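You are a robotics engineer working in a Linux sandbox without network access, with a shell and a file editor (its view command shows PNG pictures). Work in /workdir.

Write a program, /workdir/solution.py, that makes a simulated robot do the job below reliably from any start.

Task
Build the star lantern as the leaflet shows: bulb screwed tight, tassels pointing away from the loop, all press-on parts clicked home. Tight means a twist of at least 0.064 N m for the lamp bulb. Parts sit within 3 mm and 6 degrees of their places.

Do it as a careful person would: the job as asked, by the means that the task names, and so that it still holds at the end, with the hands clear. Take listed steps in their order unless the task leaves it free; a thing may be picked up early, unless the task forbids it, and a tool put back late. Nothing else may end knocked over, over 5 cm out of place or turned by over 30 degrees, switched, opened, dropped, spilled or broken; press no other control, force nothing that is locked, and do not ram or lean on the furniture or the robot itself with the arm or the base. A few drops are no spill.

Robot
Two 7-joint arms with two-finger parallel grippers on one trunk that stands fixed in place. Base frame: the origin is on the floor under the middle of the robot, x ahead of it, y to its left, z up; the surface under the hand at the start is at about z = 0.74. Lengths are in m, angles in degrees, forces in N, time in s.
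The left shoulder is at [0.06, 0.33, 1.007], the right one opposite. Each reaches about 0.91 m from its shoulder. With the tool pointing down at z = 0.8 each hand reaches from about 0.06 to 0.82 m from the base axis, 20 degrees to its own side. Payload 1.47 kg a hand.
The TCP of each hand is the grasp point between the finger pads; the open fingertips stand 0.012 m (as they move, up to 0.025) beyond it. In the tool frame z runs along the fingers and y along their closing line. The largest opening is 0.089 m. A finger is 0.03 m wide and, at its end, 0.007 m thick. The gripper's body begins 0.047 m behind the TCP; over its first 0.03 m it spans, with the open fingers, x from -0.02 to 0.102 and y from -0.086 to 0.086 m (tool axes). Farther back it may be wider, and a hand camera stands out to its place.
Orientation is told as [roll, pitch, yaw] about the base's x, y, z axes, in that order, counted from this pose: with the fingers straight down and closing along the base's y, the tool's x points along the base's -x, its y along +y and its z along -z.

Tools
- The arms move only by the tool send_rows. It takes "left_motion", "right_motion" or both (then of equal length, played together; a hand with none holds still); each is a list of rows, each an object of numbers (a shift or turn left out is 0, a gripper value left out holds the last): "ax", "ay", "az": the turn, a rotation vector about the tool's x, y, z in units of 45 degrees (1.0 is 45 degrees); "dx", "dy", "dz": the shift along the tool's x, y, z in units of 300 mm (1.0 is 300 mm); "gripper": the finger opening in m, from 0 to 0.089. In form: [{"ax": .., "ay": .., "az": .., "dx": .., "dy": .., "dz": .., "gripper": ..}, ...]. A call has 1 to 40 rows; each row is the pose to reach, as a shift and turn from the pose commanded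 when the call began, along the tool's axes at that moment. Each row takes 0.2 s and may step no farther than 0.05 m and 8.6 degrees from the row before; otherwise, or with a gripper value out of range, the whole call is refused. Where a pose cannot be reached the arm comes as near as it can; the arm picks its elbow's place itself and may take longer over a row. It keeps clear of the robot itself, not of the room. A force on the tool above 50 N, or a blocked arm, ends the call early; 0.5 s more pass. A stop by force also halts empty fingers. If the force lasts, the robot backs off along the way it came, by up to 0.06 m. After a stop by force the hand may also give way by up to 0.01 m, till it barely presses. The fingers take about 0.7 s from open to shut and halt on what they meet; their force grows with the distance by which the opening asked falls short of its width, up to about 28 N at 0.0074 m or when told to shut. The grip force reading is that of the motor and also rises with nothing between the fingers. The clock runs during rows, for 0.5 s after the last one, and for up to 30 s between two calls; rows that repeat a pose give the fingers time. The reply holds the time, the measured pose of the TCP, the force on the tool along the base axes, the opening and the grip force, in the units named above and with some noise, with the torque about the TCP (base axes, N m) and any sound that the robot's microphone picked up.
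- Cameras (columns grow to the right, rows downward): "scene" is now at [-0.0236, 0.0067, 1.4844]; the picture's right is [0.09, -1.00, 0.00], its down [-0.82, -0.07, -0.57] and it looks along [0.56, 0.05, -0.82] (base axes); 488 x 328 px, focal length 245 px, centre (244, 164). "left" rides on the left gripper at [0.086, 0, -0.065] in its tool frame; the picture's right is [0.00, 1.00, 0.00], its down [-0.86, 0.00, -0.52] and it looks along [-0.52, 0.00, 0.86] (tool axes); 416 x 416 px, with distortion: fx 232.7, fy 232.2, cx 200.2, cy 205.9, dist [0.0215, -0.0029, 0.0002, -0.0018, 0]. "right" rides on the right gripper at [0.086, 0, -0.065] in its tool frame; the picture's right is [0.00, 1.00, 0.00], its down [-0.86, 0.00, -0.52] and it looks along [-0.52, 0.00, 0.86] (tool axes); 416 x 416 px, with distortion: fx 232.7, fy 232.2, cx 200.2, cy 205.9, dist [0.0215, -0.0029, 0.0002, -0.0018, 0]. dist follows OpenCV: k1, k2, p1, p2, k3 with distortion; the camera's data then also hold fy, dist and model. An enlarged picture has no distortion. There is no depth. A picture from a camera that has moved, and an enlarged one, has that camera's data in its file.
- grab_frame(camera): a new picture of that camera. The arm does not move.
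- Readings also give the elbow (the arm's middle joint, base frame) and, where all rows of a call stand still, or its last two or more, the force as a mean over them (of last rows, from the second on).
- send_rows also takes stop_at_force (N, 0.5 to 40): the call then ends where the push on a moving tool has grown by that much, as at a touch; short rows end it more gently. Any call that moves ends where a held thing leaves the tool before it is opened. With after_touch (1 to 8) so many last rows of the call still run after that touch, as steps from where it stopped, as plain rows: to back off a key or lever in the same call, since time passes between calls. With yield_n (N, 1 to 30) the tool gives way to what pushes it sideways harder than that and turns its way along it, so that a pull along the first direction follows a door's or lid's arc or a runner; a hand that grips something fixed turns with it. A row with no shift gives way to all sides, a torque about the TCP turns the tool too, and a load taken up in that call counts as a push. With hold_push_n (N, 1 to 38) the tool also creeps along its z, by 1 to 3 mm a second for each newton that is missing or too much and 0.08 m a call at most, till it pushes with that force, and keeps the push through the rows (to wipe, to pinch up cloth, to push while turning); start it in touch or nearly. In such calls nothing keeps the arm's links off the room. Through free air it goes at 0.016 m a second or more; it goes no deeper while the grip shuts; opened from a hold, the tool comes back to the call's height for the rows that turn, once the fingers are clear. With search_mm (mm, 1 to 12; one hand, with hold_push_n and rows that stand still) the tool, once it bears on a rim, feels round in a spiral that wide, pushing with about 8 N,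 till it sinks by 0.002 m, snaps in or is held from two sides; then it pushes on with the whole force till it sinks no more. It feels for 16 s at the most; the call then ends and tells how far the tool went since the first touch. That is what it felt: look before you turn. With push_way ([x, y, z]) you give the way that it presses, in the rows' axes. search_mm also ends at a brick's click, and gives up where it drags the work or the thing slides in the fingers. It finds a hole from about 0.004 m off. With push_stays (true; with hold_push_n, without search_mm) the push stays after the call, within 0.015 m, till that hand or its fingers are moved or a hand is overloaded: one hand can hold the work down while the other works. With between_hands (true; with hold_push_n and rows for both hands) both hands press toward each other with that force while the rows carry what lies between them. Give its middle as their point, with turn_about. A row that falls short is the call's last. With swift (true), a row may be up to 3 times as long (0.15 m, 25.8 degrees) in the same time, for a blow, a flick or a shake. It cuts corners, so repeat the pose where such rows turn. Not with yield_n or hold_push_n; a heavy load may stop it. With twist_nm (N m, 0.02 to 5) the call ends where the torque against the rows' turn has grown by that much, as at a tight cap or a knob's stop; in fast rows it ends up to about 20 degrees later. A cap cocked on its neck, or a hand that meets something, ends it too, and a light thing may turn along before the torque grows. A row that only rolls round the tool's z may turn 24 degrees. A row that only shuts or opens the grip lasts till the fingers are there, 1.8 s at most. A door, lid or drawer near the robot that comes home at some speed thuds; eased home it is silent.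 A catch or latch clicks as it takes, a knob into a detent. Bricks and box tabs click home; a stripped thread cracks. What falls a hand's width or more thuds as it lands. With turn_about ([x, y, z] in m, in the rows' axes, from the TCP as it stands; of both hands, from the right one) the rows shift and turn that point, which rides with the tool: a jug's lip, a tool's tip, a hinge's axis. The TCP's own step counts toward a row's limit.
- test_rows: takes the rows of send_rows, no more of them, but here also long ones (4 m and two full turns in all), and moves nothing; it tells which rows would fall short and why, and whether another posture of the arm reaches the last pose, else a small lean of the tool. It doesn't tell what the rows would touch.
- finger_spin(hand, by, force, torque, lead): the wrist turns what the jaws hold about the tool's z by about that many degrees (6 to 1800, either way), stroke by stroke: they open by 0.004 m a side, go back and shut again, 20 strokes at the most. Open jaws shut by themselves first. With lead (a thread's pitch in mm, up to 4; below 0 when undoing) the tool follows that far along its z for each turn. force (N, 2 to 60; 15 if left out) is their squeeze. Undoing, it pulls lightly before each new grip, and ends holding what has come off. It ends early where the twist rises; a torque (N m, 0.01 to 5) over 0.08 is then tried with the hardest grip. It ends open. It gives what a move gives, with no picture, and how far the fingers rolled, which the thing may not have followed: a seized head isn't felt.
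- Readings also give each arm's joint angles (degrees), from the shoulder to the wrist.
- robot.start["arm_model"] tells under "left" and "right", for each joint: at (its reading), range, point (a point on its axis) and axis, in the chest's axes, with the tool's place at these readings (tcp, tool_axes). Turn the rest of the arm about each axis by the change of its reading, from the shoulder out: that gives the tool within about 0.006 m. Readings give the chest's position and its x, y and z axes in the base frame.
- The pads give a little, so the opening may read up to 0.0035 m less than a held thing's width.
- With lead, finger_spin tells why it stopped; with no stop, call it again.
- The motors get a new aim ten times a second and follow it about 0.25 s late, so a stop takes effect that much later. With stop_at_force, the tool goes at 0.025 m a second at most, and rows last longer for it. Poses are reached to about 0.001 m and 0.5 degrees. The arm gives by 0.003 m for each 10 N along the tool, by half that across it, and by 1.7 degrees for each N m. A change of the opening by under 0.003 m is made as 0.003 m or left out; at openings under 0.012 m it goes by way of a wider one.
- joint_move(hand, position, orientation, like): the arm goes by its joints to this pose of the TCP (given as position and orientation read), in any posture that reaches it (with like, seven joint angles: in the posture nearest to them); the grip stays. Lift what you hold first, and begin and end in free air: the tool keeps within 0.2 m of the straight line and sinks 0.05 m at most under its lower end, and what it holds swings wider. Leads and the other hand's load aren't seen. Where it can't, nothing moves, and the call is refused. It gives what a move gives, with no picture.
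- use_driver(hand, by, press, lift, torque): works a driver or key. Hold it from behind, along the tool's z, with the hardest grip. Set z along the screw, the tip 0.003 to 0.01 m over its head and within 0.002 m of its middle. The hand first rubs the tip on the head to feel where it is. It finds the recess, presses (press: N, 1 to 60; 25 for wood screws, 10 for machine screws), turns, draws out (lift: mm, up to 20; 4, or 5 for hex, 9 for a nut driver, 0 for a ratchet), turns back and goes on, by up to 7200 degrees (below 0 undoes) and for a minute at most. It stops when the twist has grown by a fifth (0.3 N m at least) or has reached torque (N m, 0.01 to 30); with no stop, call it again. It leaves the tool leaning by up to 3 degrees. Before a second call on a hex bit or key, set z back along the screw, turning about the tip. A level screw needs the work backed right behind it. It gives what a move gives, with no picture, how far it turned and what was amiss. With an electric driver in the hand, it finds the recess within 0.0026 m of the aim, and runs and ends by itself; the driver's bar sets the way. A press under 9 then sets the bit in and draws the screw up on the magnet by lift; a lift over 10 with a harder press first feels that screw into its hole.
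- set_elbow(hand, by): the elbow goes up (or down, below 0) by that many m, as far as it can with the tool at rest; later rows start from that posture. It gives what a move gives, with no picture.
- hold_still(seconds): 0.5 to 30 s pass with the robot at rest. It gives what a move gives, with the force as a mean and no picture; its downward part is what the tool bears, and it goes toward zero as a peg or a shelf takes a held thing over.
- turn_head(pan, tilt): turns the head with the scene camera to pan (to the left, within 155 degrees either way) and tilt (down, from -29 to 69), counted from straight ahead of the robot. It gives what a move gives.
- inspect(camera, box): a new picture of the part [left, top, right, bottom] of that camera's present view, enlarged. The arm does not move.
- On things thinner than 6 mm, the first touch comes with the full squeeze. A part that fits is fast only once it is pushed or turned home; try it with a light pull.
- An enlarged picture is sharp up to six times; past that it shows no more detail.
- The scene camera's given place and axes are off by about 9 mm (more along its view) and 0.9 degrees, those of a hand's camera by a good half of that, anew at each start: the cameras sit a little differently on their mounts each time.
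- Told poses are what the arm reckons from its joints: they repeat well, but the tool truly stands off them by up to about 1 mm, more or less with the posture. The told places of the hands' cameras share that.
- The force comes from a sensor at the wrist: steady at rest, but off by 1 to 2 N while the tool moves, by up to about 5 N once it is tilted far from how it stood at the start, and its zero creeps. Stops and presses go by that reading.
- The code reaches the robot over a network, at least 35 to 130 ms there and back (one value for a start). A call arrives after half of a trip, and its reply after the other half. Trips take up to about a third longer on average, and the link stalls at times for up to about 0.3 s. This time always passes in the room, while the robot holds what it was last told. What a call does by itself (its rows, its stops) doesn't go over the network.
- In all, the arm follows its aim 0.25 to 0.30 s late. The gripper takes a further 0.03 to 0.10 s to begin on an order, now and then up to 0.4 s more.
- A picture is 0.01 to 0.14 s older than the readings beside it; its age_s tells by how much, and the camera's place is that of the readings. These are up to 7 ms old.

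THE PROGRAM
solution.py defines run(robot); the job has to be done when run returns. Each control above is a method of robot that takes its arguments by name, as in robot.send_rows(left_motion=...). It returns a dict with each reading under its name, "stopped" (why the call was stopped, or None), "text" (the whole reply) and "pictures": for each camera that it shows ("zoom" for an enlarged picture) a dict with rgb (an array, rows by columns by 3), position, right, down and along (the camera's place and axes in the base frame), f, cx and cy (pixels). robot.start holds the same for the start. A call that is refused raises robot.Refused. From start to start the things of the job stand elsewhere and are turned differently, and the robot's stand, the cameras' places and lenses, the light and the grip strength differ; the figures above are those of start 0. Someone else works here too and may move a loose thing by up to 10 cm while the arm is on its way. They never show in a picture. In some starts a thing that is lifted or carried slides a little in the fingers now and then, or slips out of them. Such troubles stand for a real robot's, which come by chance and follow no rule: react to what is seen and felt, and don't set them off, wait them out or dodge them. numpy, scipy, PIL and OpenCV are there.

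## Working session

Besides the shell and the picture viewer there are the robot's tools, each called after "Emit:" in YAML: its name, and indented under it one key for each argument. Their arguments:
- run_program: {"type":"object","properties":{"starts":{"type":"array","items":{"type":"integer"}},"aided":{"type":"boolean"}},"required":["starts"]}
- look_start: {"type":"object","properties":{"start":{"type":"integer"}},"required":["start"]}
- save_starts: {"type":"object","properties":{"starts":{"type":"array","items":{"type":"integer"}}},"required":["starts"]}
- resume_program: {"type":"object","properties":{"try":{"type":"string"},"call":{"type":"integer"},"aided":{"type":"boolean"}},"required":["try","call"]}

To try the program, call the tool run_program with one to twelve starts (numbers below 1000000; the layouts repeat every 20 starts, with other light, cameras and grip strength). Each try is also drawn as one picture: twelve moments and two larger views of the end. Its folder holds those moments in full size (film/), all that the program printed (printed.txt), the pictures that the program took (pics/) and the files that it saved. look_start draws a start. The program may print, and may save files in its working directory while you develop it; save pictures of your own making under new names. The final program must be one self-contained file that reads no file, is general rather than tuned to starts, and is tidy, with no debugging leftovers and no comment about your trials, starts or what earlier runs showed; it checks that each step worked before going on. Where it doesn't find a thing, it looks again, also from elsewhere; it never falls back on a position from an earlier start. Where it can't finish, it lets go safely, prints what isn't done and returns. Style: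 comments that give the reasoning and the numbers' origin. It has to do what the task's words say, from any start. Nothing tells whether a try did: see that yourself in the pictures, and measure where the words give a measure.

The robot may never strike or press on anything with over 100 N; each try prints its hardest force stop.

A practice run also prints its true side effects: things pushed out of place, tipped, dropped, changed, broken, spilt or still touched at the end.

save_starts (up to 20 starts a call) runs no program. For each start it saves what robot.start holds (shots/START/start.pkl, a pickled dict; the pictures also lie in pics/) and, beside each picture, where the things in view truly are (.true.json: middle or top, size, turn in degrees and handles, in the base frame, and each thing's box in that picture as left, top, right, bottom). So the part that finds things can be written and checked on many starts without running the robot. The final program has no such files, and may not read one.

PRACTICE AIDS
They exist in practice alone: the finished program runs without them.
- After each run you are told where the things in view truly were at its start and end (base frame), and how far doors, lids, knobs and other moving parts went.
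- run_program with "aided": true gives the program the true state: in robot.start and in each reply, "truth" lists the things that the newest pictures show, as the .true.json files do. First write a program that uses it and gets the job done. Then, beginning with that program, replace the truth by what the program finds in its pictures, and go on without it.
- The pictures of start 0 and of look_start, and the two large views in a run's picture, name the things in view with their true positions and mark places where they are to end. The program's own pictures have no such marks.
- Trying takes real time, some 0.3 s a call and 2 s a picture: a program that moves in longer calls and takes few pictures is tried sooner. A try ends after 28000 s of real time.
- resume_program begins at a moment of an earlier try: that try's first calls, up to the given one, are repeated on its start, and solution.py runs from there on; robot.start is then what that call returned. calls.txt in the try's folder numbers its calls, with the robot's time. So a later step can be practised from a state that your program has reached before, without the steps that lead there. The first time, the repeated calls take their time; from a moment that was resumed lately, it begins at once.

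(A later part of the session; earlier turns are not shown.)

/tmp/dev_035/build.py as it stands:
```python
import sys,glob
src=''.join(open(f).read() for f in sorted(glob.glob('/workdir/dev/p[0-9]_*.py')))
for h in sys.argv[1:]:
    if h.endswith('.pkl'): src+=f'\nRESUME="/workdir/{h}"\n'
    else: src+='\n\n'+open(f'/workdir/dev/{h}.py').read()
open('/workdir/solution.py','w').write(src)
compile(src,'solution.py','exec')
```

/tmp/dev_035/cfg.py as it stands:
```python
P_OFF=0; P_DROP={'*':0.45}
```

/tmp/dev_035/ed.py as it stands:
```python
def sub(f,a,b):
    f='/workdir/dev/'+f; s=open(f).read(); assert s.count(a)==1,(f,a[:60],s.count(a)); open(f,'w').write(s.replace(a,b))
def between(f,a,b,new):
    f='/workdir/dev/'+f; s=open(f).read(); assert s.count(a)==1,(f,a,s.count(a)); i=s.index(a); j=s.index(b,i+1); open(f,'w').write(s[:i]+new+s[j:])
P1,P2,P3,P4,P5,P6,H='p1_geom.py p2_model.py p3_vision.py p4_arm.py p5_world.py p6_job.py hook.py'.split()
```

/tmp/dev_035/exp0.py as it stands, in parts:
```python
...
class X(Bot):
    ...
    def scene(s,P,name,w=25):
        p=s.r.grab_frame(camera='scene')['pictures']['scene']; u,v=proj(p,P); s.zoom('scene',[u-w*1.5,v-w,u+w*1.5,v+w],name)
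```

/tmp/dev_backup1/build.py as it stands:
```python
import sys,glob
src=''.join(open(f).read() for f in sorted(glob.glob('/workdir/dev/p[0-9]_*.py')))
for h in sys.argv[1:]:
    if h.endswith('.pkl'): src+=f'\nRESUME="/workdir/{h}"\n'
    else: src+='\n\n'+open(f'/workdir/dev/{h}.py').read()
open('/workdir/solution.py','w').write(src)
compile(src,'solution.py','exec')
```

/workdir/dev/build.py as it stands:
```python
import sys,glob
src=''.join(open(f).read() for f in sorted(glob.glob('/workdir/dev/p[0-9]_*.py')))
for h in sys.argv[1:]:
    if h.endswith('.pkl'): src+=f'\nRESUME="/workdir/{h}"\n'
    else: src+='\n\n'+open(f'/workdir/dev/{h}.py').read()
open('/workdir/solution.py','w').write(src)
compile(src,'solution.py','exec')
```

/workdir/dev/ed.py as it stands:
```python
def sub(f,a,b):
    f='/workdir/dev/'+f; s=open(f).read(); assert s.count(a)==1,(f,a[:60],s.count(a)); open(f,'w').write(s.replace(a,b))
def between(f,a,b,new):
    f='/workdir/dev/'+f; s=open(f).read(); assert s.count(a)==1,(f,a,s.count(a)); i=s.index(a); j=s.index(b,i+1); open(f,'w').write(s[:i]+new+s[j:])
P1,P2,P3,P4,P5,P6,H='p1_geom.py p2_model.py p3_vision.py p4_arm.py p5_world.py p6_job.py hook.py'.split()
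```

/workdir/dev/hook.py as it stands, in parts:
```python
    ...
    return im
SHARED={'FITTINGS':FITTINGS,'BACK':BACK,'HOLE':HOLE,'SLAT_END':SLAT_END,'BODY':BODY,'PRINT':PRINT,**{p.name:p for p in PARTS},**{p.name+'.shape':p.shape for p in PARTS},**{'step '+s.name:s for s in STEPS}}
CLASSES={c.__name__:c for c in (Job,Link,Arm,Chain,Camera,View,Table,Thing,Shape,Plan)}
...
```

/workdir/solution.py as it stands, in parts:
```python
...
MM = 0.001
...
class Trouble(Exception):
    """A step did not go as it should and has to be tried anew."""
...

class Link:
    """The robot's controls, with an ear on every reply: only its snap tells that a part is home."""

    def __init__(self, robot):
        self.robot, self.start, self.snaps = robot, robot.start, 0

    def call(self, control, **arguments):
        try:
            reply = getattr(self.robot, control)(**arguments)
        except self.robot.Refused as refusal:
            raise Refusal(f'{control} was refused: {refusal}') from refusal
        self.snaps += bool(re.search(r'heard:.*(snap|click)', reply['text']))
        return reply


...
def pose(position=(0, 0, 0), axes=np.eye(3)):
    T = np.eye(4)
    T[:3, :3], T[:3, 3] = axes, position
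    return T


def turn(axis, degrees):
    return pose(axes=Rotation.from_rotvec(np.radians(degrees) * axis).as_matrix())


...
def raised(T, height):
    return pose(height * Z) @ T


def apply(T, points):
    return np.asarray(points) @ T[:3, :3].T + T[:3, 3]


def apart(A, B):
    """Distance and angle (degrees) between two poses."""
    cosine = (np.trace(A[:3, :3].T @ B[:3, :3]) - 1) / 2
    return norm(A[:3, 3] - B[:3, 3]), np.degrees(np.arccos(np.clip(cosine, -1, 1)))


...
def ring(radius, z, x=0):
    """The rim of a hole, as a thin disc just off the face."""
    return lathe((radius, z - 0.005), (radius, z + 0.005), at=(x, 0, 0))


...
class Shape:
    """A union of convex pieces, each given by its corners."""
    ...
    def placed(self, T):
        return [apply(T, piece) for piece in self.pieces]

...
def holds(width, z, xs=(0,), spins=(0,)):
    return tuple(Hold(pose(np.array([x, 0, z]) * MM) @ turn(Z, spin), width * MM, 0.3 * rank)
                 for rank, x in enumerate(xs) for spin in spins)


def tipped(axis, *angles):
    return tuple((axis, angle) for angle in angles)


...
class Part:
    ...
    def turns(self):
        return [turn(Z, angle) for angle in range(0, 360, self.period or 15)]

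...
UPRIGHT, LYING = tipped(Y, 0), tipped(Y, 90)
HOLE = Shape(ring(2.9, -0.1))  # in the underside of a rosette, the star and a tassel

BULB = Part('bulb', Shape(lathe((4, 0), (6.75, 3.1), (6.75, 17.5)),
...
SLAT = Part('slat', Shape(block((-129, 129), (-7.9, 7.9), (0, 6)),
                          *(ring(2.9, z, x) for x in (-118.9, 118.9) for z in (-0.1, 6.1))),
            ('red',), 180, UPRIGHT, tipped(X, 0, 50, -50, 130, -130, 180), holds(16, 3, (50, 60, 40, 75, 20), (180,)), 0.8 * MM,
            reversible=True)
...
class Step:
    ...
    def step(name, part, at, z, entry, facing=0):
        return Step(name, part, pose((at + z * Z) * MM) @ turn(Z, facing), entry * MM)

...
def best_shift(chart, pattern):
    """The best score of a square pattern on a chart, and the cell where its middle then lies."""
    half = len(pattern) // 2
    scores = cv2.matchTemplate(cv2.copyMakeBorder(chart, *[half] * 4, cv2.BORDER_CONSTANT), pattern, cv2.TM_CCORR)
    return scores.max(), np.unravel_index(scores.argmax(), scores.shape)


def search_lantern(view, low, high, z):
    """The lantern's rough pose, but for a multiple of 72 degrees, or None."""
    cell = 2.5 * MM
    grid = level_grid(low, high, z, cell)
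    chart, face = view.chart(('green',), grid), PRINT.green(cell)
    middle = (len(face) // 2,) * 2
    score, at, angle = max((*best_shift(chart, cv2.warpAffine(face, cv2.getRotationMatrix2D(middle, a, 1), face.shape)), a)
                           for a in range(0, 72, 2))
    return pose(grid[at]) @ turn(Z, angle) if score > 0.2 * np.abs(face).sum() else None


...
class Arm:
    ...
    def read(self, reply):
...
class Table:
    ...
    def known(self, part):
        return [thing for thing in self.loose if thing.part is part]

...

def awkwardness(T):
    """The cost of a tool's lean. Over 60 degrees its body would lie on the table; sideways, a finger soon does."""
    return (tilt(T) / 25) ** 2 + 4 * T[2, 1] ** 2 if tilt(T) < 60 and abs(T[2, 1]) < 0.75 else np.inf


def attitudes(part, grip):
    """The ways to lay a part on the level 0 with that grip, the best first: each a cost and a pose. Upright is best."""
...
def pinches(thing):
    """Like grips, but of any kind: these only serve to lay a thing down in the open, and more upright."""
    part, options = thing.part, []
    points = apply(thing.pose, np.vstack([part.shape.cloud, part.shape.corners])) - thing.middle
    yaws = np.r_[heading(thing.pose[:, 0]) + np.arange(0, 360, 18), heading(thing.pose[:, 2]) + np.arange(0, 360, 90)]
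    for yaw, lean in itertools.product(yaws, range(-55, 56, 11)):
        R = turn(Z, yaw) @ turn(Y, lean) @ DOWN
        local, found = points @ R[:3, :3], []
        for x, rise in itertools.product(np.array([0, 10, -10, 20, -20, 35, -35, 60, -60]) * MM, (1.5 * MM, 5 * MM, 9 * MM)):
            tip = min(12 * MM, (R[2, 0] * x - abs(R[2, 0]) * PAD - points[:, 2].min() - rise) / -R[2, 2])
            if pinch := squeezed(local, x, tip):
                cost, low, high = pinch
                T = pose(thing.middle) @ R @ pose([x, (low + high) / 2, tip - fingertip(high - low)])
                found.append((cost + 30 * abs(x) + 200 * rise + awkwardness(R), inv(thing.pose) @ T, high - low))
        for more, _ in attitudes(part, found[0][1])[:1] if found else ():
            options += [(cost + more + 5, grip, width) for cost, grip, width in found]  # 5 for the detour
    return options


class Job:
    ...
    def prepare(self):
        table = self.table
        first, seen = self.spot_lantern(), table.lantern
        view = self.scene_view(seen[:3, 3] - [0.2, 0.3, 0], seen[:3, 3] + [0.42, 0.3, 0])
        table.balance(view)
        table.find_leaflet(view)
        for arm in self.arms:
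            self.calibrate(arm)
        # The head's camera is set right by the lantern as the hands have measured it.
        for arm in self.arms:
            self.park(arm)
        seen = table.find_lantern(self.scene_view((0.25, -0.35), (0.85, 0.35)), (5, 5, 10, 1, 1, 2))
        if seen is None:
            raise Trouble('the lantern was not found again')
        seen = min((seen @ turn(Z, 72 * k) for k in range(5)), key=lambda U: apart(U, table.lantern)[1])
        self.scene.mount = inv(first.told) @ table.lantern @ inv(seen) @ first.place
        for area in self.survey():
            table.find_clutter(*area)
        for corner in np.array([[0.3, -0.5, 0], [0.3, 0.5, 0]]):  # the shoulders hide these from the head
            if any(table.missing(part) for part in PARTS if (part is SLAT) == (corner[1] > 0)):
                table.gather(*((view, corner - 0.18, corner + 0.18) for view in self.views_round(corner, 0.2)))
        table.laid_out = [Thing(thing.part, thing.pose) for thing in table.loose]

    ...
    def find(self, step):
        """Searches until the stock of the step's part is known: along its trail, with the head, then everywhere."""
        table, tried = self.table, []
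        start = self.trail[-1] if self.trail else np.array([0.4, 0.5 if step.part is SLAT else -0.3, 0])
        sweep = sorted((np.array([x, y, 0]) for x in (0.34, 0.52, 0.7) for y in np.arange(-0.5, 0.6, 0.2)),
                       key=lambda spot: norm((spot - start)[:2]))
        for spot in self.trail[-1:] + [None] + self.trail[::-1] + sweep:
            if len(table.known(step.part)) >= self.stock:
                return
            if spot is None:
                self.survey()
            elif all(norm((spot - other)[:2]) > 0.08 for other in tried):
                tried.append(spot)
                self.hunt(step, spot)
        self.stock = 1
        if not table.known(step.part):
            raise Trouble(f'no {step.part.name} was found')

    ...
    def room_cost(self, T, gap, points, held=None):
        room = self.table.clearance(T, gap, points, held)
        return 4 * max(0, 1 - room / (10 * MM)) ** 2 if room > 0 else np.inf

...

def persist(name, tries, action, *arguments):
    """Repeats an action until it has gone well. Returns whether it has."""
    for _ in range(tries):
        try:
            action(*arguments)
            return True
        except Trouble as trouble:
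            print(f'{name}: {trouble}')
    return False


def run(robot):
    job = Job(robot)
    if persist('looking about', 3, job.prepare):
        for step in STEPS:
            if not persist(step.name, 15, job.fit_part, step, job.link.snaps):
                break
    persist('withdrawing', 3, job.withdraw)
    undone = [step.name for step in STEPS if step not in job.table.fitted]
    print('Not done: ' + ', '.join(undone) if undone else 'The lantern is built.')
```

```bash
cd /workdir && python dev/sum.py 039_start25 039_start20 | cut -c1-330
```

```text
## 039_start25
 G16
39 bulb: L(ln64,t30) !!the fingers missed the bulb take
50 bulb: hunt(241 -183 754 158 87 71 0.84) R(ln64,t32) h.84 v8.0 ok.93/.95z5.5 ok.93/.92z-0.6
88 shade: R(ln56,t34) h.91 v3.1 b16 ok.92/.92z0.6 v5.8 *snap b42
126 slat 1: L(ln0,t5) h.87 ok.72/.78
145 slat 2: L(ln0,t0) h.89 ok.78/.79
162 slat 3: L(ln0,t0) h.86 ok.66/.78
179 slat 4: L(ln0,t1) h.89 v1.8 ok.77/.76
196 bead: R(ln-8,t8) h.77 ok.89/.90z1.3
218 slat 5: L(ln0,t0) v0.2 INJECT drop [591. 116. 856.] !!the slat slipped out of the fingers read
238 slat 5: hunt(542 68 765 4 11 17 0.89) L(ln16,t7) h.87 v2.2 ok.71/.72
262 rosette 1: L(ln-8,t8) INJECT drop [600.  -1. 864.] !!the rosette slipped out of the fingers read
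275 rosette 1: hunt(603 -0 783 0 -1 21 0.90) R(ln-8,t9) h.74 v3.5 *snap b16 ok.93/.93z0.7
311 rosette 2: R(ln8,t8) INJECT drop [378.  68. 864.] !!the rosette slipped out of the fingers read
326 rosette 2: hunt(376 70 764 -0 -0 15 IN 0.91) v4.3 *snap b42
344 rosette 3: R(ln-8,t8) INJECT drop [ 422. -192.  851.] !!the rosette slipped out of the fingers read
358 rosette 3: hunt(425 -200 741 -1 -1 57 0.85) R(ln8,t7) h.76 v3.4 *snap b16 ok.96/.96z1.2
387 rosette 4: R(ln-8,t9) INJECT drop [557.  22. 859.] !!the rosette slipped out of the fingers read
400 rosette 4: hunt(574 66 764 -180 1 -128 0.88) LTURN(ln44,t44) !!the rosette has to be laid down anew first take
420 rosette 4: v10.5 laid[372 -217 762 110 -90 44 47] hunt(371 -217 754 89 0 67 0.83) R(ln-8,t8) h.72 v3.9 *snap b16 ok.91/.91z0.5
462 rosette 5: R(ln64,t25) h.81 v5.0 *snap b16 ok.90/.91z2.5
485 star: R(ln0,t0) h.91 v5.0 *snap b16 ok.95/.95z2.0
509 tassel 1: R(ln-32,t32) h.89 v1.9 b16 ok.89/.89z1.4 v3.5 *snap b42
541 tassel 2: R(ln-8,t8) close0.36/2 hunt(264 -401 745 1 -0 -29 0.85) R(ln-32,t32) h.90 v1.9 b16 ok.89/.89z1.4 v3.2 *snap b42
FINAL bulb:[1,0,0] shade:[1,0,1] slat 1:[1,0,0]y0 slat 2:[1,0,0]y0 slat 3:[0,0,0]y0 slat 4:[1,0,0]y0 bead:[1,1,0] slat 5:[1,0,0]y0t180 rosette 1:[0,1,-1]y1 rosette 2:[0,0,-2]y0 rosette 3:[1,0,-1]y0 rosette 4:[0,0,-1]y0 rosette 5:[1,-1,-1]y0 star:[3,0,2]y0 tassel 1:[1,0,-1]y-1 tassel 2:[1,60,-1]y-1
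end real 1176
## 039_start20
 G16
37 bulb: R(ln56,t34) close0.31/2 hunt(363 -124 753 109 88 24 0.77) hunt(363 -124 752 140 89 55 0.73) R(ln-48,t43) h.77 v6.7 ok.49/.85z5.2 ok.85/.84z-0.5
88 shade: R(ln64,t30) h.90 v2.7 b16 ok.88/.88z-0.4 v5.8 *snap b42
132 slat 1: L(ln0,t0) INJECT drop [576. 187. 858.] !!the slat slipped out of the fingers read
147 slat 1: hunt(529 200 750 0 0 -11 0.92) L(ln0,t0) R(ln-16,t16) h.87 ok.75/.65
180 slat 2: L(ln0,t0) L(ln0,t2) h.78 v1.8 ok.79/.77
200 slat 3: L(ln0,t1) h.86 ok.63/.77
217 slat 4: L(ln0,t1) h.87 v2.0 ok.70/.72
236 bead: R(ln24,t24) h.75 ok.86/.92z1.4
254 slat 5: L(ln0,t0) h.90 v2.6 ok.73/.67
275 rosette 1: L(ln-8,t8) h.71 v3.1 *snap b16 ok.92/.92z0.8
298 rosette 2: R(ln-8,t7) h.71 v10.7 h.73 v3.3 *snap b16 ok.91/.91z0.6
328 rosette 3: R(ln-8,t7) INJECT drop [562. -19. 863.] !!the rosette slipped out of the fingers read
341 rosette 3: hunt(604 -103 753 -116 -90 -48 0.73) hunt(619 -98 754 -90 -0 108 0.45) R(ln0,t1) h.76 v3.4 *snap b16 ok.94/.94z0.9
376 rosette 4: R(ln24,t23) close0.02/2 hunt(462 -324 740 0 1 124 0.80) hunt(462 -323 740 -1 0 154 0.81) R(ln24,t24) h.82 v3.6 *snap b16 ok.91/.91z1.6
419 rosette 5: RTURN(ln77,t11) !!the rosette has to be laid down anew first take
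429 rosette 5: v10.1 laid[670 -237 752 0 -25 -121 53] hunt(669 -239 740 1 1 -180 0.82) R(ln0,t1) h.80 v9.7 h.80 *snap v2.7 ok.91/.91z1.1
467 star: R(ln8,t8) h.95 v5.1 *snap b16 ok.95/.96z2.6
489 tassel 1: R(ln-8,t6) INJECT drop [375.  43. 866.] *thud !!the tassel slipped out of the fingers read
502 tassel 1: hunt(388 41 749 1 -0 147 0.72) hunt(389 40 748 -0 1 149 0.69) L(ln-8,t7) h.87 v2.5 b16 ok.76/.74z-0.1 v3.7 *snap b42
550 tassel 2: R(ln0,t1) INJECT drop [388.  71. 861.] *thud !!the tassel slipped out of the fingers read
564 tassel 2: hunt(395 72 759 -1 7 -179 0.83) L(ln8,t15) h.79 v11.1 h.80 v11.1 S(1.9 0.4 -7.7 F2 4s stopped in row 3 (left hand): it sank and bears again, or is held from two sides; the comm) b16 ok.87/.87z-0.3 v3.9 *snap b42
FINAL bulb:[0,0,0] shade:[0,0,1] slat 1:[-1,1,0]y0 slat 2:[0,0,0]y0 slat 3:[0,1,0]y0 slat 4:[-1,0,0]y0 bead:[-1,1,0] slat 5:[-1,0,0]y0 rosette 1:[0,0,-1]y0 rosette 2:[0,1,-2]y1 rosette 3:[-1,0,-1]y0 rosette 4:[-1,0,-1]y0 rosette 5:[0,0,-1]y0 star:[0,3,2]y0 tassel 1:[1,0,-1]y1 tassel 2:[1,60,-1]y1
end real 1260
```

```bash
cd /workdir && sed -n 1,16p runs/039_start25/log.txt | cut -c1-260; awk '$1>=39 && $1<=50' runs/039_start25/calls.log | cut -c1-200
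```

```text
[39 56s] gathered [('slat', [464.0, 445.0, 756.0]), ('slat', [434.0, 351.0, 756.0]), ('slat', [431.0, 196.0, 754.0]), ('slat', [424.0, 299.0, 756.0]), ('slat', [440.0, 253.0, 757.0]), ('tassel', [283.0, -322.0, 750.0]), ('tassel', [294.0, -418.0, 751.0]), ('ro
[39 56s] prepared [478.73  -0.2  750.21   0.     0.     0.78] [array([-6.21, -6.32, -3.  , -0.04,  0.08, -0.04]), array([-3.14, -3.48, -7.97,  0.21, -0.08,  0.23])]
[39 56s] ===== bulb real 79
[39 56s] plan bulb left  cost 9.2 at [ 242. -100.  753.  172.   90.   85.] grip [-25.   7.  38.   0.  64. 165.] tilt 30 cpu 5.9
[48 98s]   lower True short by [-0.24  0.12  0.02] F [-0.5  1.6 -0.8]
[50 100s] TROUBLE the fingers missed the bulb take 0.94 0.94 0.86
[50 100s] ===== bulb real 105
[59 121s] hunt bulb [ 245. -129.  752.] 3 views -> [ 241. -183.  754.  158.   87.   71.]  best 0.84 cpu 3.4
[59 121s] plan bulb right  cost 10.9 at [ 241. -183.  754.  158.   87.   71.] grip [-24.   7.  38.   0.  64. 165.] tilt 32 cpu 7.1
[67 146s]   lower True short by [-0.3  -0.09  0.25] F [-0.2 -0.3  0.3]
[71 152s] held 0.84/0.84 n=1 change [-0.51  0.64 -0.35 -0.93  0.18 -0.16] gap 0.0244
[72 152s] lantern 0.99 change [ 0.06  0.18  0.1   0.08 -0.12  0.03]
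[74 157s]   lower False short by [ 0.18 -0.39  8.01] F [0.4 1.  0.5]
[77 160s] lantern 0.99 change [ 0.31 -0.4   0.33  0.03 -0.03 -0.04]
[77 160s] check bulb 0.93 0.95 [-0.06  0.21  5.55  0.23  0.1  -0.02]
[82 165s] lantern 0.96 change [-0.06  0.14 -0.36 -0.06  0.03 -0.05]
40 83.2 send_rows left [ 149.9  610.6 1000. ] [0.1, 0.2, -89.8] F[-0.2, 0.0, 0.1] T[-0.01, -0.05, -0.01] gap 0.0364   ''  
41 85.8 joint_move left [462.  325.3 988.4] [2.8, -14.3, 179.8] F[-0.3, 0.3, -0.4] T[-0.05, -0.02, 0.0] gap 0.0364   ''  
42 88.8 joint_move left [ 203.6 -139.9  888.4] [16.3, -25.3, 86.3] F[-0.2, 1.6, -0.8] T[-0.16, -0.01, 0.02] gap 0.0364   ''  
44 91.2 send_rows left [ 252.1 -137.7  877.7] [16.3, -24.8, 85.9] F[-0.6, 1.7, -0.7] T[-0.17, -0.06, 0.0] gap 0.0364   ''  
45 92.5 send_rows left [ 251.9 -137.3  819.9] [16.3, -24.9, 85.8] F[0.0, 1.7, -1.2] T[-0.15, 0.04, 0.04] gap 0.0364   ''  
47 93.5 send_rows left [ 251.9 -137.   804.5] [16.9, -25.3, 86.1] F[-0.1, 1.6, -0.8] T[-0.16, 0.02, 0.04] gap 0.0364   ''  
48 97.8 send_rows left [ 252.2 -136.9  777.1] [16.9, -25.3, 86.1] F[-0.5, 1.6, -0.8] T[-0.16, -0.05, 0.0] gap 0.0364 4  ''  
49 99.0 send_rows left [ 252.1 -136.9  777.1] [16.9, -25.3, 86.1] F[-0.1, 1.5, -0.9] T[-0.14, 0.01, 0.03] gap 0.0   ''  
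50 100.3 send_rows left [ 252.2 -136.9  777.1] [16.9, -25.3, 86.1] F[-0.2, 2.0, -0.7] T[-0.22, -0.01, 0.04] gap 0.0367   ''  
```

```bash
cd /workdir && cat dev/inj.py dev/cfg.py; awk 'length>120{print FILENAME":"FNR": "$0}' dev/p[0-9]_*.py
```

```text
# dev only: provoked misses and drops, to practise the recovery
def inject():
    rng=np.random.default_rng(int(abs(SPY.start['left_position'][0])*1e6)+SPY.start['pictures']['scene']['rgb'].sum()%1000); done=set()
    ota=Job.take_aim
    def take_aim(j,arm,step):
        T=ota(j,arm,step)
        if step not in done and step.part is not SLAT and rng.random()<P_OFF:
            done.add(step); d=polar(rng.uniform(1,2.2),rng.uniform(0,360)); log('INJECT off',d.round(1)[:2]); T=pose(d*MM)@T
        return T
    Job.take_aim=take_aim
    ogo=Job.go_over; dropped=set()
    def go_over(j,arm,step):
        first=step not in dropped; dropped.add(step)
        if not(first and rng.random()<P_DROP.get(step.part.name,P_DROP['*'])): return ogo(j,arm,step)
        q0=arm.joints.copy(); u=min(1,rng.uniform(0.1,1.4))
        _,poses,q1=j.choose(arm,j.seatings(step,inv(arm.held[1]),arm.gap,j.table.obstacles()))
        q=q0+(q1-q0)*u; T=arm.chain.forward(q)[0]
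        if u==1 or T[0,3]<0.33 or T[0,3]>0.68: ogo(j,arm,step)
        else:
            try: j.travel(arm,T,q)
            except Trouble: ogo(j,arm,step)
        log('INJECT drop',(arm.pose[:3,3]/MM).round()); arm.send([arm.aim]*3,min(.089,arm.gap+.014)); arm.send([arm.aim],0)
    Job.go_over=go_over
EXTRA.append(inject)
P_OFF=0; P_DROP={'*':0.3,'bead':0.7,'tassel':0.5,'star':0.6}
dev/p2_model.py:74:             ('red',), 180, UPRIGHT, tipped(X, 0, 50, -50, 130, -130, 180), holds(16, 3, (50, 60, 40, 75, 20), (180,)), 0.8 * MM,
dev/p2_model.py:81:                ('yellow', 'red'), 30, UPRIGHT, tipped(Y, 0, 25, -25, 90, -90, 180), holds(30, 8), 2 * MM, crown=(16 * MM, 0))
dev/p2_model.py:83:             ('white',), 72, UPRIGHT, tipped(Y, 0, 25, -25, -90, 180), holds(45.6, 7, (7.4,), (0, 180)), 2 * MM, crown=(14 * MM, 0))
dev/p2_model.py:89:               ('yellow', 'magenta'), 360, UPRIGHT, tipped(X, 0, 20, -20, 90, -90, 180), holds(18, 7, spins=(0, 180)), 2 * MM,
dev/p2_model.py:139:     whites = np.array([polar(r, 72 * k + a) for k in range(5) for r, a in ((50, -12), (65, -7), (80, -4), (45, -20))]) * MM
dev/p3_vision.py:239:     score, at, angle = max((*best_shift(chart, cv2.warpAffine(face, cv2.getRotationMatrix2D(middle, a, 1), face.shape)), a)
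dev/p5_world.py:173:                 twice = any(part.shape.distance(apply(inv(other.pose), thing.middle[None])) < 6 * MM for other in self.known(part))
dev/p5_world.py:204:             (alike if set(thing.part.colours) & set(part.colours) else others).extend(thing.part.shape.placed(thing.pose))
dev/p5_world.py:231:             return T, score * (colour > (-0.5 if 'white' in part.colours else 0) and inner[:, 2].min() > self.height - 3 * MM)
dev/p5_world.py:243:         fits = [fitted(T, settle, (3, 3, 3, 6, 6, 6), 0.7) for T, score in fits[:2] if score > max(0.2, fits[0][1] - 0.1)]
dev/p5_world.py:256:         return bool(norm(shifts[:, :2], axis=1).max() < 2.5 * MM and -3 * MM < shifts[:, 2].min() and shifts[:, 2].max() < highest
dev/p6_job.py:92:         for x, rise in itertools.product(np.array([0, 10, -10, 20, -20, 35, -35, 60, -60]) * MM, (1.5 * MM, 5 * MM, 9 * MM)):
dev/p6_job.py:142:         """Ways to T in that posture, each a list of poses with their postures: straight, higher up, nearer the robot."""
dev/p6_job.py:244:         seen = [apply(inv(view.place) @ min((T @ turn(Z, 72 * k) for k in range(5)), key=lambda U: apart(U, first)[1]), marks)
dev/p6_job.py:517:                 for (cost, attitude), yaw in itertools.product(attitudes(part, inv(grip)), range(0, 360, 180 if part is SLAT else 45)):
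dev/p6_job.py:549:         steady, steady_score = fit([view], part.shape, expected, (1.5, 1.5, 0.7, 1.5, 0.7, 2), arm.pose[:3, :3], 1.5 * MM, start=T)
dev/p6_job.py:583:             return self.link.snaps > snaps or (arm.pose - T)[2, 3] < min(step.entry - 2.5 * MM, max(9 * MM, 4 * MM - step.part.bare))
dev/p6_job.py:621:             ends = [fit([view], SLAT_END, seat @ spin, (0.5, 0.5, 1, 0.2, 0.2, 0.2), reach=1.5 * MM) for spin in part.turns()]
dev/p6_job.py:624:             T, score = max((fit([view], part.shape, raised(seat, height), (0.4, 0.4, 2, 1, 1, 3)) for height in (0, 4 * MM)),
dev/p6_job.py:638:             options.append((abs(lean) / 8 + self.room_cost(raised(T, 2 * MM), gap, points), [raised(T, 0.04), raised(T, -0.015), T]))
```

```bash
cd /workdir && python - <<'EOF'
exec(open('/workdir/dev/ed.py').read())
sub(P2,"HOLE = Shape(ring(2.9, -0.1))  # in the underside of a rosette, the star and a tassel\n","")
sub(H,"'HOLE':HOLE,","")
sub(P2,"""            ('red',), 180, UPRIGHT, tipped(X, 0, 50, -50, 130, -130, 180), holds(16, 3, (50, 60, 40, 75, 20), (180,)), 0.8 * MM,
            reversible=True)""","""            ('red',), 180, UPRIGHT, tipped(X, 0, 50, -50, 130, -130, 180),
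            holds(16, 3, (50, 60, 40, 75, 20), (180,)), 0.8 * MM, reversible=True)""")
sub(P2,"tipped(Y, 0, 25, -25, 90, -90, 180), holds(30, 8), 2 * MM, crown=(16 * MM, 0))","tipped(Y, 0, 25, -25, 90, -90, 180),\n               holds(30, 8), 2 * MM, crown=(16 * MM, 0))")
sub(P2,"tipped(Y, 0, 25, -25, -90, 180), holds(45.6","tipped(Y, 0, 25, -25, -90, 180),\n            holds(45.6")
sub(P2,"""tipped(X, 0, 20, -20, 90, -90, 180), holds(18, 7, spins=(0, 180)), 2 * MM,
              crown=(13 * MM, 0))""","""tipped(X, 0, 20, -20, 90, -90, 180),
              holds(18, 7, spins=(0, 180)), 2 * MM, crown=(13 * MM, 0))""")
sub(P2,"for k in range(5) for r, a in ((50, -12), (65, -7), (80, -4), (45, -20))]) * MM","for k in range(5)\n                       for r, a in ((50, -12), (65, -7), (80, -4), (45, -20))]) * MM")
sub(P3,"""    middle = (len(face) // 2,) * 2
    score, at, angle = max((*best_shift(chart, cv2.warpAffine(face, cv2.getRotationMatrix2D(middle, a, 1), face.shape)), a)
                           for a in range(0, 72, 2))
""","""    spins = {a: cv2.getRotationMatrix2D((len(face) // 2,) * 2, a, 1) for a in range(0, 72, 2)}
    score, at, angle = max((*best_shift(chart, cv2.warpAffine(face, spin, face.shape)), a) for a, spin in spins.items())
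""")
sub(P5,"< 6 * MM for other in self.known(part))","< 6 * MM\n                            for other in self.known(part))")
sub(P5,"""            (alike if set(thing.part.colours) & set(part.colours) else others).extend(thing.part.shape.placed(thing.pose))
""","""            group = alike if set(thing.part.colours) & set(part.colours) else others
            group += thing.part.shape.placed(thing.pose)
""")
sub(P5,"""            return T, score * (colour > (-0.5 if 'white' in part.colours else 0) and inner[:, 2].min() > self.height - 3 * MM)
""","""            least = -0.5 if 'white' in part.colours else 0  # shaded faces don't pass for white
            return T, score * (colour > least and inner[:, 2].min() > self.height - 3 * MM)
""")
sub(P5,"0.7) for T, score in fits[:2] if score >","0.7) for T, score in fits[:2]\n                if score >")
sub(P5,"""        return bool(norm(shifts[:, :2], axis=1).max() < 2.5 * MM and -3 * MM < shifts[:, 2].min() and shifts[:, 2].max() < highest
""","""        return bool(norm(shifts[:, :2], axis=1).max() < 2.5 * MM
                    and -3 * MM < shifts[:, 2].min() and shifts[:, 2].max() < highest
""")
sub(P6,"""    for yaw, lean in itertools.product(yaws, range(-55, 56, 11)):
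""","""    xs, rises = np.array([0, 10, -10, 20, -20, 35, -35, 60, -60]) * MM, np.array([1.5, 5, 9]) * MM
    for yaw, lean in itertools.product(yaws, range(-55, 56, 11)):
""")
sub(P6,"itertools.product(np.array([0, 10, -10, 20, -20, 35, -35, 60, -60]) * MM, (1.5 * MM, 5 * MM, 9 * MM)):","itertools.product(xs, rises):")
sub(P6,'"""Ways to T in that posture, each a list of poses with their postures: straight, higher up, nearer the robot."""','"""Ways to T in that posture, as lists of poses with their postures: straight, higher, nearer the robot."""')
sub(P6,"""        seen = [apply(inv(view.place) @ min((T @ turn(Z, 72 * k) for k in range(5)), key=lambda U: apart(U, first)[1]), marks)
                for view, T in sightings]
""","""        seen = [apply(inv(view.place) @ turned_like(T, first), marks) for view, T in sightings]
""")
sub(P6,"""        seen = min((seen @ turn(Z, 72 * k) for k in range(5)), key=lambda U: apart(U, table.lantern)[1])
        self.scene.mount = inv(first.told) @ table.lantern @ inv(seen) @ first.place
""","""        self.scene.mount = inv(first.told) @ table.lantern @ inv(turned_like(seen, table.lantern)) @ first.place
""")
sub(P6,"""def awkwardness(T):""",'''def turned_like(T, near):
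    """Of the five poses in which the lantern's print looks as at T, the one that is turned least from near."""
    return min((T @ turn(Z, 72 * k) for k in range(5)), key=lambda U: apart(U, near)[1])


def awkwardness(T):''')
sub(P6,"""                for (cost, attitude), yaw in itertools.product(attitudes(part, inv(grip)), range(0, 360, 180 if part is SLAT else 45)):
""","""                yaws = range(0, 360, 180 if part is SLAT else 45)  # a slat has to lie across its rails
                for (cost, attitude), yaw in itertools.product(attitudes(part, inv(grip)), yaws):
""")
sub(P6,"(1.5, 1.5, 0.7, 1.5, 0.7, 2), arm.pose[:3, :3], 1.5 * MM, start=T)","(1.5, 1.5, 0.7, 1.5, 0.7, 2),\n                                   arm.pose[:3, :3], 1.5 * MM, start=T)")
sub(P6,"""            return self.link.snaps > snaps or (arm.pose - T)[2, 3] < min(step.entry - 2.5 * MM, max(9 * MM, 4 * MM - step.part.bare))

        snaps = self.link.snaps
""","""            return self.link.snaps > snaps or (arm.pose - T)[2, 3] < enough

        snaps, enough = self.link.snaps, min(step.entry - 2.5 * MM, max(9 * MM, 4 * MM - step.part.bare))
""")
sub(P6,"reach=1.5 * MM) for spin in part.turns()]","reach=1.5 * MM)\n                    for spin in part.turns()]")
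sub(P6,"""(0.4, 0.4, 2, 1, 1, 3)) for height in (0, 4 * MM)),
                           key=lambda result: result[1])""","""(0.4, 0.4, 2, 1, 1, 3))
                            for height in (0, 4 * MM)), key=lambda result: result[1])""")
sub(P6,"""            options.append((abs(lean) / 8 + self.room_cost(raised(T, 2 * MM), gap, points), [raised(T, 0.04), raised(T, -0.015), T]))
""","""            cost = abs(lean) / 8 + self.room_cost(raised(T, 2 * MM), gap, points)
            options.append((cost, [raised(T, 0.04), raised(T, -0.015), T]))
""")
sub(P1,"""class Link:""",'''class Missing(Trouble):
    """A search of the whole table has not found the part."""


class Link:''')
sub(P6,"raise Trouble(f'no {step.part.name} was found')","raise Missing(f'no {step.part.name} was found')")
between(P6,"def persist(","def run(robot)",'''def persist(name, tries, action, *arguments):
    """Repeats an action until it has gone well. Returns whether it has."""
    while tries > 0:
        try:
            action(*arguments)
            return True
        except (Trouble, ValueError, cv2.error) as trouble:  # the last two: a picture that no fit can make sense of
            print(f'{name}: {trouble}')
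            tries -= 5 if isinstance(trouble, Missing) else 1  # searching the same table again seldom helps
    return False


''')
EOF
python dev/build.py; awk 'length>120{print FILENAME":"FNR": "$0}' solution.py; cat > dev/unused.py <<'EOF'
import ast,re,collections
s=open('/workdir/solution.py').read(); t=ast.parse(s)
names=set()
for n in ast.walk(t):
    if isinstance(n,(ast.FunctionDef,ast.ClassDef)): names.add(n.name)
    if isinstance(n,ast.Name) and isinstance(n.ctx,ast.Store): names.add(n.id)
    if isinstance(n,ast.Attribute) and isinstance(n.ctx,ast.Store): names.add(n.attr)
    if isinstance(n,ast.alias): names.add(n.asname or n.name)
    if isinstance(n,ast.arg): names.add(n.arg)
print([n for n in names if len(re.findall(r'\b'+n+r'\b',s))<2])
for f in ast.walk(t):
    if isinstance(f,ast.FunctionDef):
        st={n.id for n in ast.walk(f) if isinstance(n,ast.Name) and isinstance(n.ctx,ast.Store)}|{a.arg for a in f.args.args}
        ld={n.id for n in ast.walk(f) if isinstance(n,ast.Name) and isinstance(n.ctx,ast.Load)}
        u=st-ld-{'_','self'}
        if u: print(f.name,u)
EOF
python dev/unused.py; python -c "import solution"; wc solution.py
```

```text
[]
outline {'eye'}
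evidence {'group'}
 1916 12597 97679 solution.py
```

```bash
cd /workdir && python - <<'EOF'
exec(open('/workdir/dev/ed.py').read())
sub(P5,"group += thing.part.shape.placed(thing.pose)","group.extend(thing.part.shape.placed(thing.pose))")
EOF
python dev/build.py && python -c "import solution" && tail -12 solution.py && mkdir -p keep && cp solution.py keep/v1.py
```

```text
    return False


def run(robot):
    job = Job(robot)
    if persist('looking about', 3, job.prepare):
        for step in STEPS:
            if not persist(step.name, 15, job.fit_part, step, job.link.snaps):
                break
    persist('withdrawing', 3, job.withdraw)
    undone = [step.name for step in STEPS if step not in job.table.fitted]
    print('Not done: ' + ', '.join(undone) if undone else 'The lantern is built.')
```

Emit:
run_program:
  starts: [10,11,12,13,14]

```text
start 10: the program ran to its end; ended at 748 s after 429 calls; force stops 0; side effects: none; picture: runs/040_start10/film.png
truly, at the start (base frame, m): lantern back middle [0.579, -0.05, 0.766], turned -90.0 degrees; star slat middle [0.537, 0.188, 0.757], turned 0.0 degrees; star slat middle [0.533, 0.221, 0.757], turned 0.0 degrees; star slat middle [0.537, 0.265, 0.757], turned 0.0 degrees; star slat middle [0.498, 0.316, 0.757], turned 2.0 degrees; star slat middle [0.527, 0.373, 0.757], turned 7.0 degrees; spacer bead middle [0.391, -0.086, 0.751], turned -119.0 degrees; rosette middle [0.503, -0.457, 0.748], turned 147.0 degrees; rosette middle [0.567, -0.308, 0.748], turned -139.0 degrees; rosette middle [0.451, -0.31, 0.748], turned -13.0 degrees; rosette middle [0.734, -0.268, 0.748], turned 135.0 degrees; rosette middle [0.639, -0.374, 0.748], turned -39.0 degrees; lamp bulb middle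 [0.385, -0.273, 0.752], turned 105.0 degrees; lamp shade middle [0.623, -0.469, 0.764], turned -3.0 degrees; centre star middle [0.37, -0.489, 0.747], turned -109.0 degrees; tassel middle [0.502, -0.382, 0.749], turned -88.0 degrees
truly, at the end (base frame, m): lantern back middle [0.576, -0.048, 0.766], turned -90.0 degrees; star slat middle [0.577, -0.011, 0.753], turned -18.0 degrees; star slat middle [0.534, -0.071, 0.759], turned -54.0 degrees; star slat middle [0.604, -0.049, 0.765], turned 90.0 degrees; star slat middle [0.534, -0.026, 0.771], turned 54.0 degrees; star slat middle [0.578, -0.085, 0.777], turned -162.0 degrees; spacer bead middle [0.69, -0.048, 0.765], turned 137.0 degrees; rosette middle [0.464, -0.122, 0.789], turned -150.0 degrees; rosette middle [0.69, -0.049, 0.789], turned -30.0 degrees; rosette middle [0.604, -0.167, 0.777], turned 30.0 degrees; rosette middle [0.464, 0.025, 0.77], turned -180.0 degrees; rosette middle [0.604, 0.07, 0.783], turned 60.0 degrees; lamp bulb middle [0.565, -0.048, 0.774], turned 127.0 degrees; lamp shade middle [0.565, -0.048, 0.782], turned -90.0 degrees; centre star middle [0.566, -0.046, 0.812], turned -18.0 degrees; tassel middle [0.402, -0.02, 0.753], turned -87.0 degrees
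The lantern is built.

start 11: the program ran to its end; ended at 3216 s after 1232 calls; force stops 0; side effects: none; picture: runs/040_start11/film.png
truly, at the start (base frame, m): lantern back middle [0.529, 0.05, 0.766], turned -90.0 degrees; star slat middle [0.479, 0.277, 0.757], turned 0.0 degrees; star slat middle [0.483, 0.321, 0.757], turned 0.0 degrees; star slat middle [0.487, 0.365, 0.757], turned 0.0 degrees; star slat middle [0.451, 0.399, 0.757], turned 1.0 degrees; star slat middle [0.437, 0.493, 0.743], turned 11.0 degrees; spacer bead middle [0.678, -0.294, 0.749], turned -106.0 degrees; rosette middle [0.532, -0.287, 0.748], turned -172.0 degrees; rosette middle [0.672, -0.158, 0.748], turned -84.0 degrees; rosette middle [0.316, -0.306, 0.748], turned 139.0 degrees; rosette middle [0.334, 0.13, 0.75], turned 65.0 degrees; rosette middle [0.436, -0.369, 0.748], turned 177.0 degrees; lamp bulb middle [0.441, -0.316, 0.752], turned 12.0 degrees; lamp shade middle [0.64, -0.242, 0.764], turned -178.0 degrees; centre star middle [0.495, -0.206, 0.747], turned -169.0 degrees; tassel middle [0.368, -0.221, 0.749], turned 84.0 degrees
truly, at the end (base frame, m): lantern back middle [0.526, 0.052, 0.766], turned -90.0 degrees; star slat middle [0.528, 0.089, 0.753], turned -19.0 degrees; star slat middle [0.489, 0.034, 0.759], turned -58.0 degrees; star slat middle [0.554, 0.052, 0.765], turned -90.0 degrees; star slat middle [0.485, 0.076, 0.771], turned -126.0 degrees; star slat middle [0.527, 0.016, 0.777], turned -162.0 degrees; spacer bead middle [0.64, 0.052, 0.765], turned -76.0 degrees; rosette middle [0.415, 0.127, 0.77], turned -151.0 degrees; rosette middle [0.553, -0.067, 0.777], turned -61.0 degrees; rosette middle [0.555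, 0.171, 0.783], turned -60.0 degrees; rosette middle [0.64, 0.051, 0.789], turned 0.0 degrees; rosette middle [0.414, -0.02, 0.789], turned 179.0 degrees; lamp shade middle [0.515, 0.052, 0.782], turned -88.0 degrees; centre star middle [0.516, 0.05, 0.812], turned -162.0 degrees; tassel middle [0.352, 0.024, 0.753], turned -92.0 degrees; tassel middle [0.353, 0.088, 0.753], turned -98.0 degrees
bulb: the bulb is not seen in its place
slat 1: no way to the place of the slat 1
slat 2: no way to the place of the slat 2
slat 4: the fingers missed the slat
slat 4: the fingers missed the slat
slat 4: the fingers missed the slat
slat 4: the fingers missed the slat
slat 4: the fingers missed the slat
slat 4: the fingers missed the slat
slat 5: the fingers missed the slat
slat 5: the fingers missed the slat
slat 5: the fingers missed the slat
slat 5: the fingers missed the slat
slat 5: the fingers met something beside the slat
slat 5: the slat slipped out of the fingers
rosette 2: the rosette 2 does not go on
rosette 2: the rosette 2 does not go on
tassel 1: the tassel slipped out of the fingers
tassel 2: the tassel has to be laid down anew first
tassel 2: the tassel slipped out of the fingers
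tassel 2: the tassel has to be laid down anew first
tassel 2: the tassel has to be laid down anew first
The lantern is built.

start 12: the program ran to its end; ended at 810 s after 456 calls; force stops 0; side effects: none; picture: runs/040_start12/film.png
truly, at the start (base frame, m): lantern back middle [0.579, 0.0, 0.766], turned -90.0 degrees; star slat middle [0.568, 0.204, 0.757], turned 1.0 degrees; star slat middle [0.536, 0.261, 0.757], turned -6.0 degrees; star slat middle [0.537, 0.315, 0.757], turned 0.0 degrees; star slat middle [0.529, 0.359, 0.757], turned 0.0 degrees; star slat middle [0.506, 0.445, 0.751], turned -17.0 degrees; spacer bead middle [0.568, -0.524, 0.749], turned 161.0 degrees; rosette middle [0.388, 0.044, 0.75], turned -2.0 degrees; rosette middle [0.426, -0.409, 0.748], turned 81.0 degrees; rosette middle [0.655, -0.365, 0.748], turned -27.0 degrees; rosette middle [0.558, -0.349, 0.748], turned -145.0 degrees; rosette middle [0.54, -0.237, 0.748], turned -161.0 degrees; lamp bulb middle [0.381, -0.115, 0.754], turned 26.0 degrees; lamp shade middle [0.777, -0.225, 0.764], turned -84.0 degrees; centre star middle [0.7, -0.268, 0.747], turned 103.0 degrees; tassel middle [0.595, -0.46, 0.749], turned -96.0 degrees
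truly, at the end (base frame, m): lantern back middle [0.577, 0.001, 0.766], turned -93.0 degrees; star slat middle [0.58, 0.038, 0.753], turned -21.0 degrees; star slat middle [0.534, -0.019, 0.759], turned -57.0 degrees; star slat middle [0.605, 0.0, 0.765], turned 87.0 degrees; star slat middle [0.537, 0.026, 0.771], turned 51.0 degrees; star slat middle [0.577, -0.035, 0.777], turned -165.0 degrees; rosette middle [0.691, -0.005, 0.789], turned -94.0 degrees; rosette middle [0.461, -0.066, 0.789], turned 117.0 degrees; rosette middle [0.598, -0.119, 0.777], turned -124.0 degrees; rosette middle [0.469, 0.081, 0.77], turned -123.0 degrees; lamp bulb middle [0.566, 0.002, 0.774], turned 88.0 degrees; lamp shade middle [0.566, 0.002, 0.782], turned 144.0 degrees; centre star middle [0.564, 0.001, 0.812], turned 123.0 degrees; tassel middle [0.402, -0.019, 0.753], turned -93.0 degrees; tassel middle [0.405, 0.04, 0.753], turned -92.0 degrees
The lantern is built.

start 13: the program ran to its end; ended at 795 s after 469 calls; force stops 0; side effects: none; picture: runs/040_start13/film.png
truly, at the start (base frame, m): lantern back middle [0.529, 0.05, 0.766], turned -90.0 degrees; star slat middle [0.482, 0.243, 0.743], turned 1.0 degrees; star slat middle [0.491, 0.287, 0.757], turned 2.0 degrees; star slat middle [0.479, 0.351, 0.757], turned 0.0 degrees; star slat middle [0.484, 0.408, 0.757], turned -4.0 degrees; star slat middle [0.518, 0.471, 0.757], turned -4.0 degrees; spacer bead middle [0.357, -0.314, 0.749], turned -35.0 degrees; rosette middle [0.497, -0.171, 0.748], turned 98.0 degrees; rosette middle [0.385, -0.182, 0.748], turned 179.0 degrees; rosette middle [0.406, -0.257, 0.748], turned -103.0 degrees; rosette middle [0.565, -0.226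, 0.748], turned -115.0 degrees; rosette middle [0.325, -0.049, 0.75], turned -178.0 degrees; lamp bulb middle [0.394, -0.129, 0.752], turned -2.0 degrees; lamp shade middle [0.556, -0.307, 0.764], turned 40.0 degrees; centre star middle [0.29, -0.156, 0.747], turned -38.0 degrees; tassel middle [0.647, -0.216, 0.749], turned 156.0 degrees
truly, at the end (base frame, m): lantern back middle [0.529, 0.052, 0.766], turned -91.0 degrees; star slat middle [0.531, 0.089, 0.753], turned -19.0 degrees; star slat middle [0.486, 0.031, 0.759], turned -56.0 degrees; star slat middle [0.556, 0.051, 0.765], turned -92.0 degrees; star slat middle [0.488, 0.076, 0.771], turned -127.0 degrees; star slat middle [0.528, 0.015, 0.777], turned 16.0 degrees; rosette middle [0.418, 0.128, 0.77], turned 119.0 degrees; rosette middle [0.553, -0.068, 0.777], turned 148.0 degrees; rosette middle [0.415, -0.019, 0.789], turned -91.0 degrees; rosette middle [0.559, 0.17, 0.783], turned -1.0 degrees; rosette middle [0.643, 0.049, 0.789], turned -92.0 degrees; lamp bulb middle [0.518, 0.052, 0.774], turned 92.0 degrees; lamp shade middle [0.518, 0.052, 0.782], turned -92.0 degrees; centre star middle [0.516, 0.054, 0.812], turned 53.0 degrees; tassel middle [0.355, 0.087, 0.753], turned -92.0 degrees; tassel middle [0.354, 0.026, 0.753], turned -91.0 degrees
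The lantern is built.

start 14: the program ran to its end; ended at 770 s after 447 calls; force stops 0; side effects: none; picture: runs/040_start14/film.png
truly, at the start (base frame, m): lantern back middle [0.529, 0.15, 0.766], turned -90.0 degrees; star slat middle [0.441, 0.33, 0.743], turned -1.0 degrees; star slat middle [0.481, 0.412, 0.757], turned 4.0 degrees; star slat middle [0.487, 0.465, 0.757], turned 0.0 degrees; star slat middle [0.49, 0.5, 0.757], turned 1.0 degrees; star slat middle [0.521, 0.599, 0.743], turned 0.0 degrees; spacer bead middle [0.644, -0.224, 0.749], turned -2.0 degrees; rosette middle [0.59, -0.139, 0.748], turned -54.0 degrees; rosette middle [0.571, -0.238, 0.748], turned 17.0 degrees; rosette middle [0.358, -0.115, 0.748], turned -130.0 degrees; rosette middle [0.404, -0.17, 0.748], turned -177.0 degrees; rosette middle [0.301, -0.042, 0.748], turned -176.0 degrees; lamp bulb middle [0.282, 0.036, 0.752], turned 32.0 degrees; lamp shade middle [0.71, -0.108, 0.764], turned -163.0 degrees; centre star middle [0.417, -0.385, 0.747], turned 108.0 degrees; tassel middle [0.563, -0.384, 0.749], turned -14.0 degrees
truly, at the end (base frame, m): lantern back middle [0.528, 0.153, 0.766], turned -91.0 degrees; star slat middle [0.529, 0.19, 0.753], turned -18.0 degrees; star slat middle [0.486, 0.13, 0.759], turned -54.0 degrees; star slat middle [0.556, 0.152, 0.765], turned -90.0 degrees; star slat middle [0.486, 0.176, 0.771], turned -126.0 degrees; star slat middle [0.528, 0.116, 0.777], turned 17.0 degrees; spacer bead middle [0.642, 0.152, 0.765], turned 88.0 degrees; rosette middle [0.417, 0.227, 0.77], turned -30.0 degrees; rosette middle [0.415, 0.08, 0.789], turned 29.0 degrees; rosette middle [0.555, 0.034, 0.777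], turned -30.0 degrees; rosette middle [0.557, 0.272, 0.783], turned 119.0 degrees; rosette middle [0.642, 0.152, 0.789], turned -90.0 degrees; lamp bulb middle [0.517, 0.153, 0.774], turned 97.0 degrees; lamp shade middle [0.517, 0.153, 0.782], turned 179.0 degrees; centre star middle [0.515, 0.154, 0.812], turned 53.0 degrees; tassel middle [0.354, 0.124, 0.753], turned -91.0 degrees
The lantern is built.
```

```bash
cd /workdir; ls runs/040_start11 runs/040_start11/film; ls runs/040_start11/pics | wc -l; sed -n 1,200p runs/040_start11/calls.txt | cut -c1-170 | sed -n 36,75p
```

```text
runs/040_start11:
calls.txt
film
film.png
pics
printed.txt
solution.py

runs/040_start11/film:
00_0s.png
01_54s.png
02_133s.png
03_242s.png
04_432s.png
05_718s.png
06_1014s.png
07_1457s.png
08_1844s.png
09_2316s.png
10_2703s.png
11_3216s.png
680
36 54.1 s inspect
37 56.6 s joint_move
38 58.5 s joint_move
39 58.5 s inspect
40 58.9 s inspect
41 59.0 s inspect
42 59.0 s inspect
43 90.2 s send_rows
44 93.4 s joint_move
45 96.2 s joint_move
46 96.3 s inspect
47 97.9 s send_rows
48 99.9 s send_rows
49 99.9 s inspect
50 101.1 s send_rows
51 104.4 s joint_move
52 107.2 s joint_move
53 110.8 s joint_move
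54 110.8 s inspect
55 113.8 s joint_move
56 113.9 s inspect
57 116.9 s joint_move
58 117.0 s inspect
59 132.9 s joint_move
60 135.5 s joint_move
61 137.7 s joint_move
62 137.7 s inspect
63 139.3 s send_rows
64 140.7 s send_rows
65 140.7 s inspect
66 142.1 s send_rows
67 144.7 s joint_move
68 146.8 s joint_move
69 150.4 s joint_move
70 150.7 s inspect
71 153.7 s joint_move
72 153.7 s inspect
73 156.8 s joint_move
74 156.8 s inspect
75 173.4 s joint_move
```

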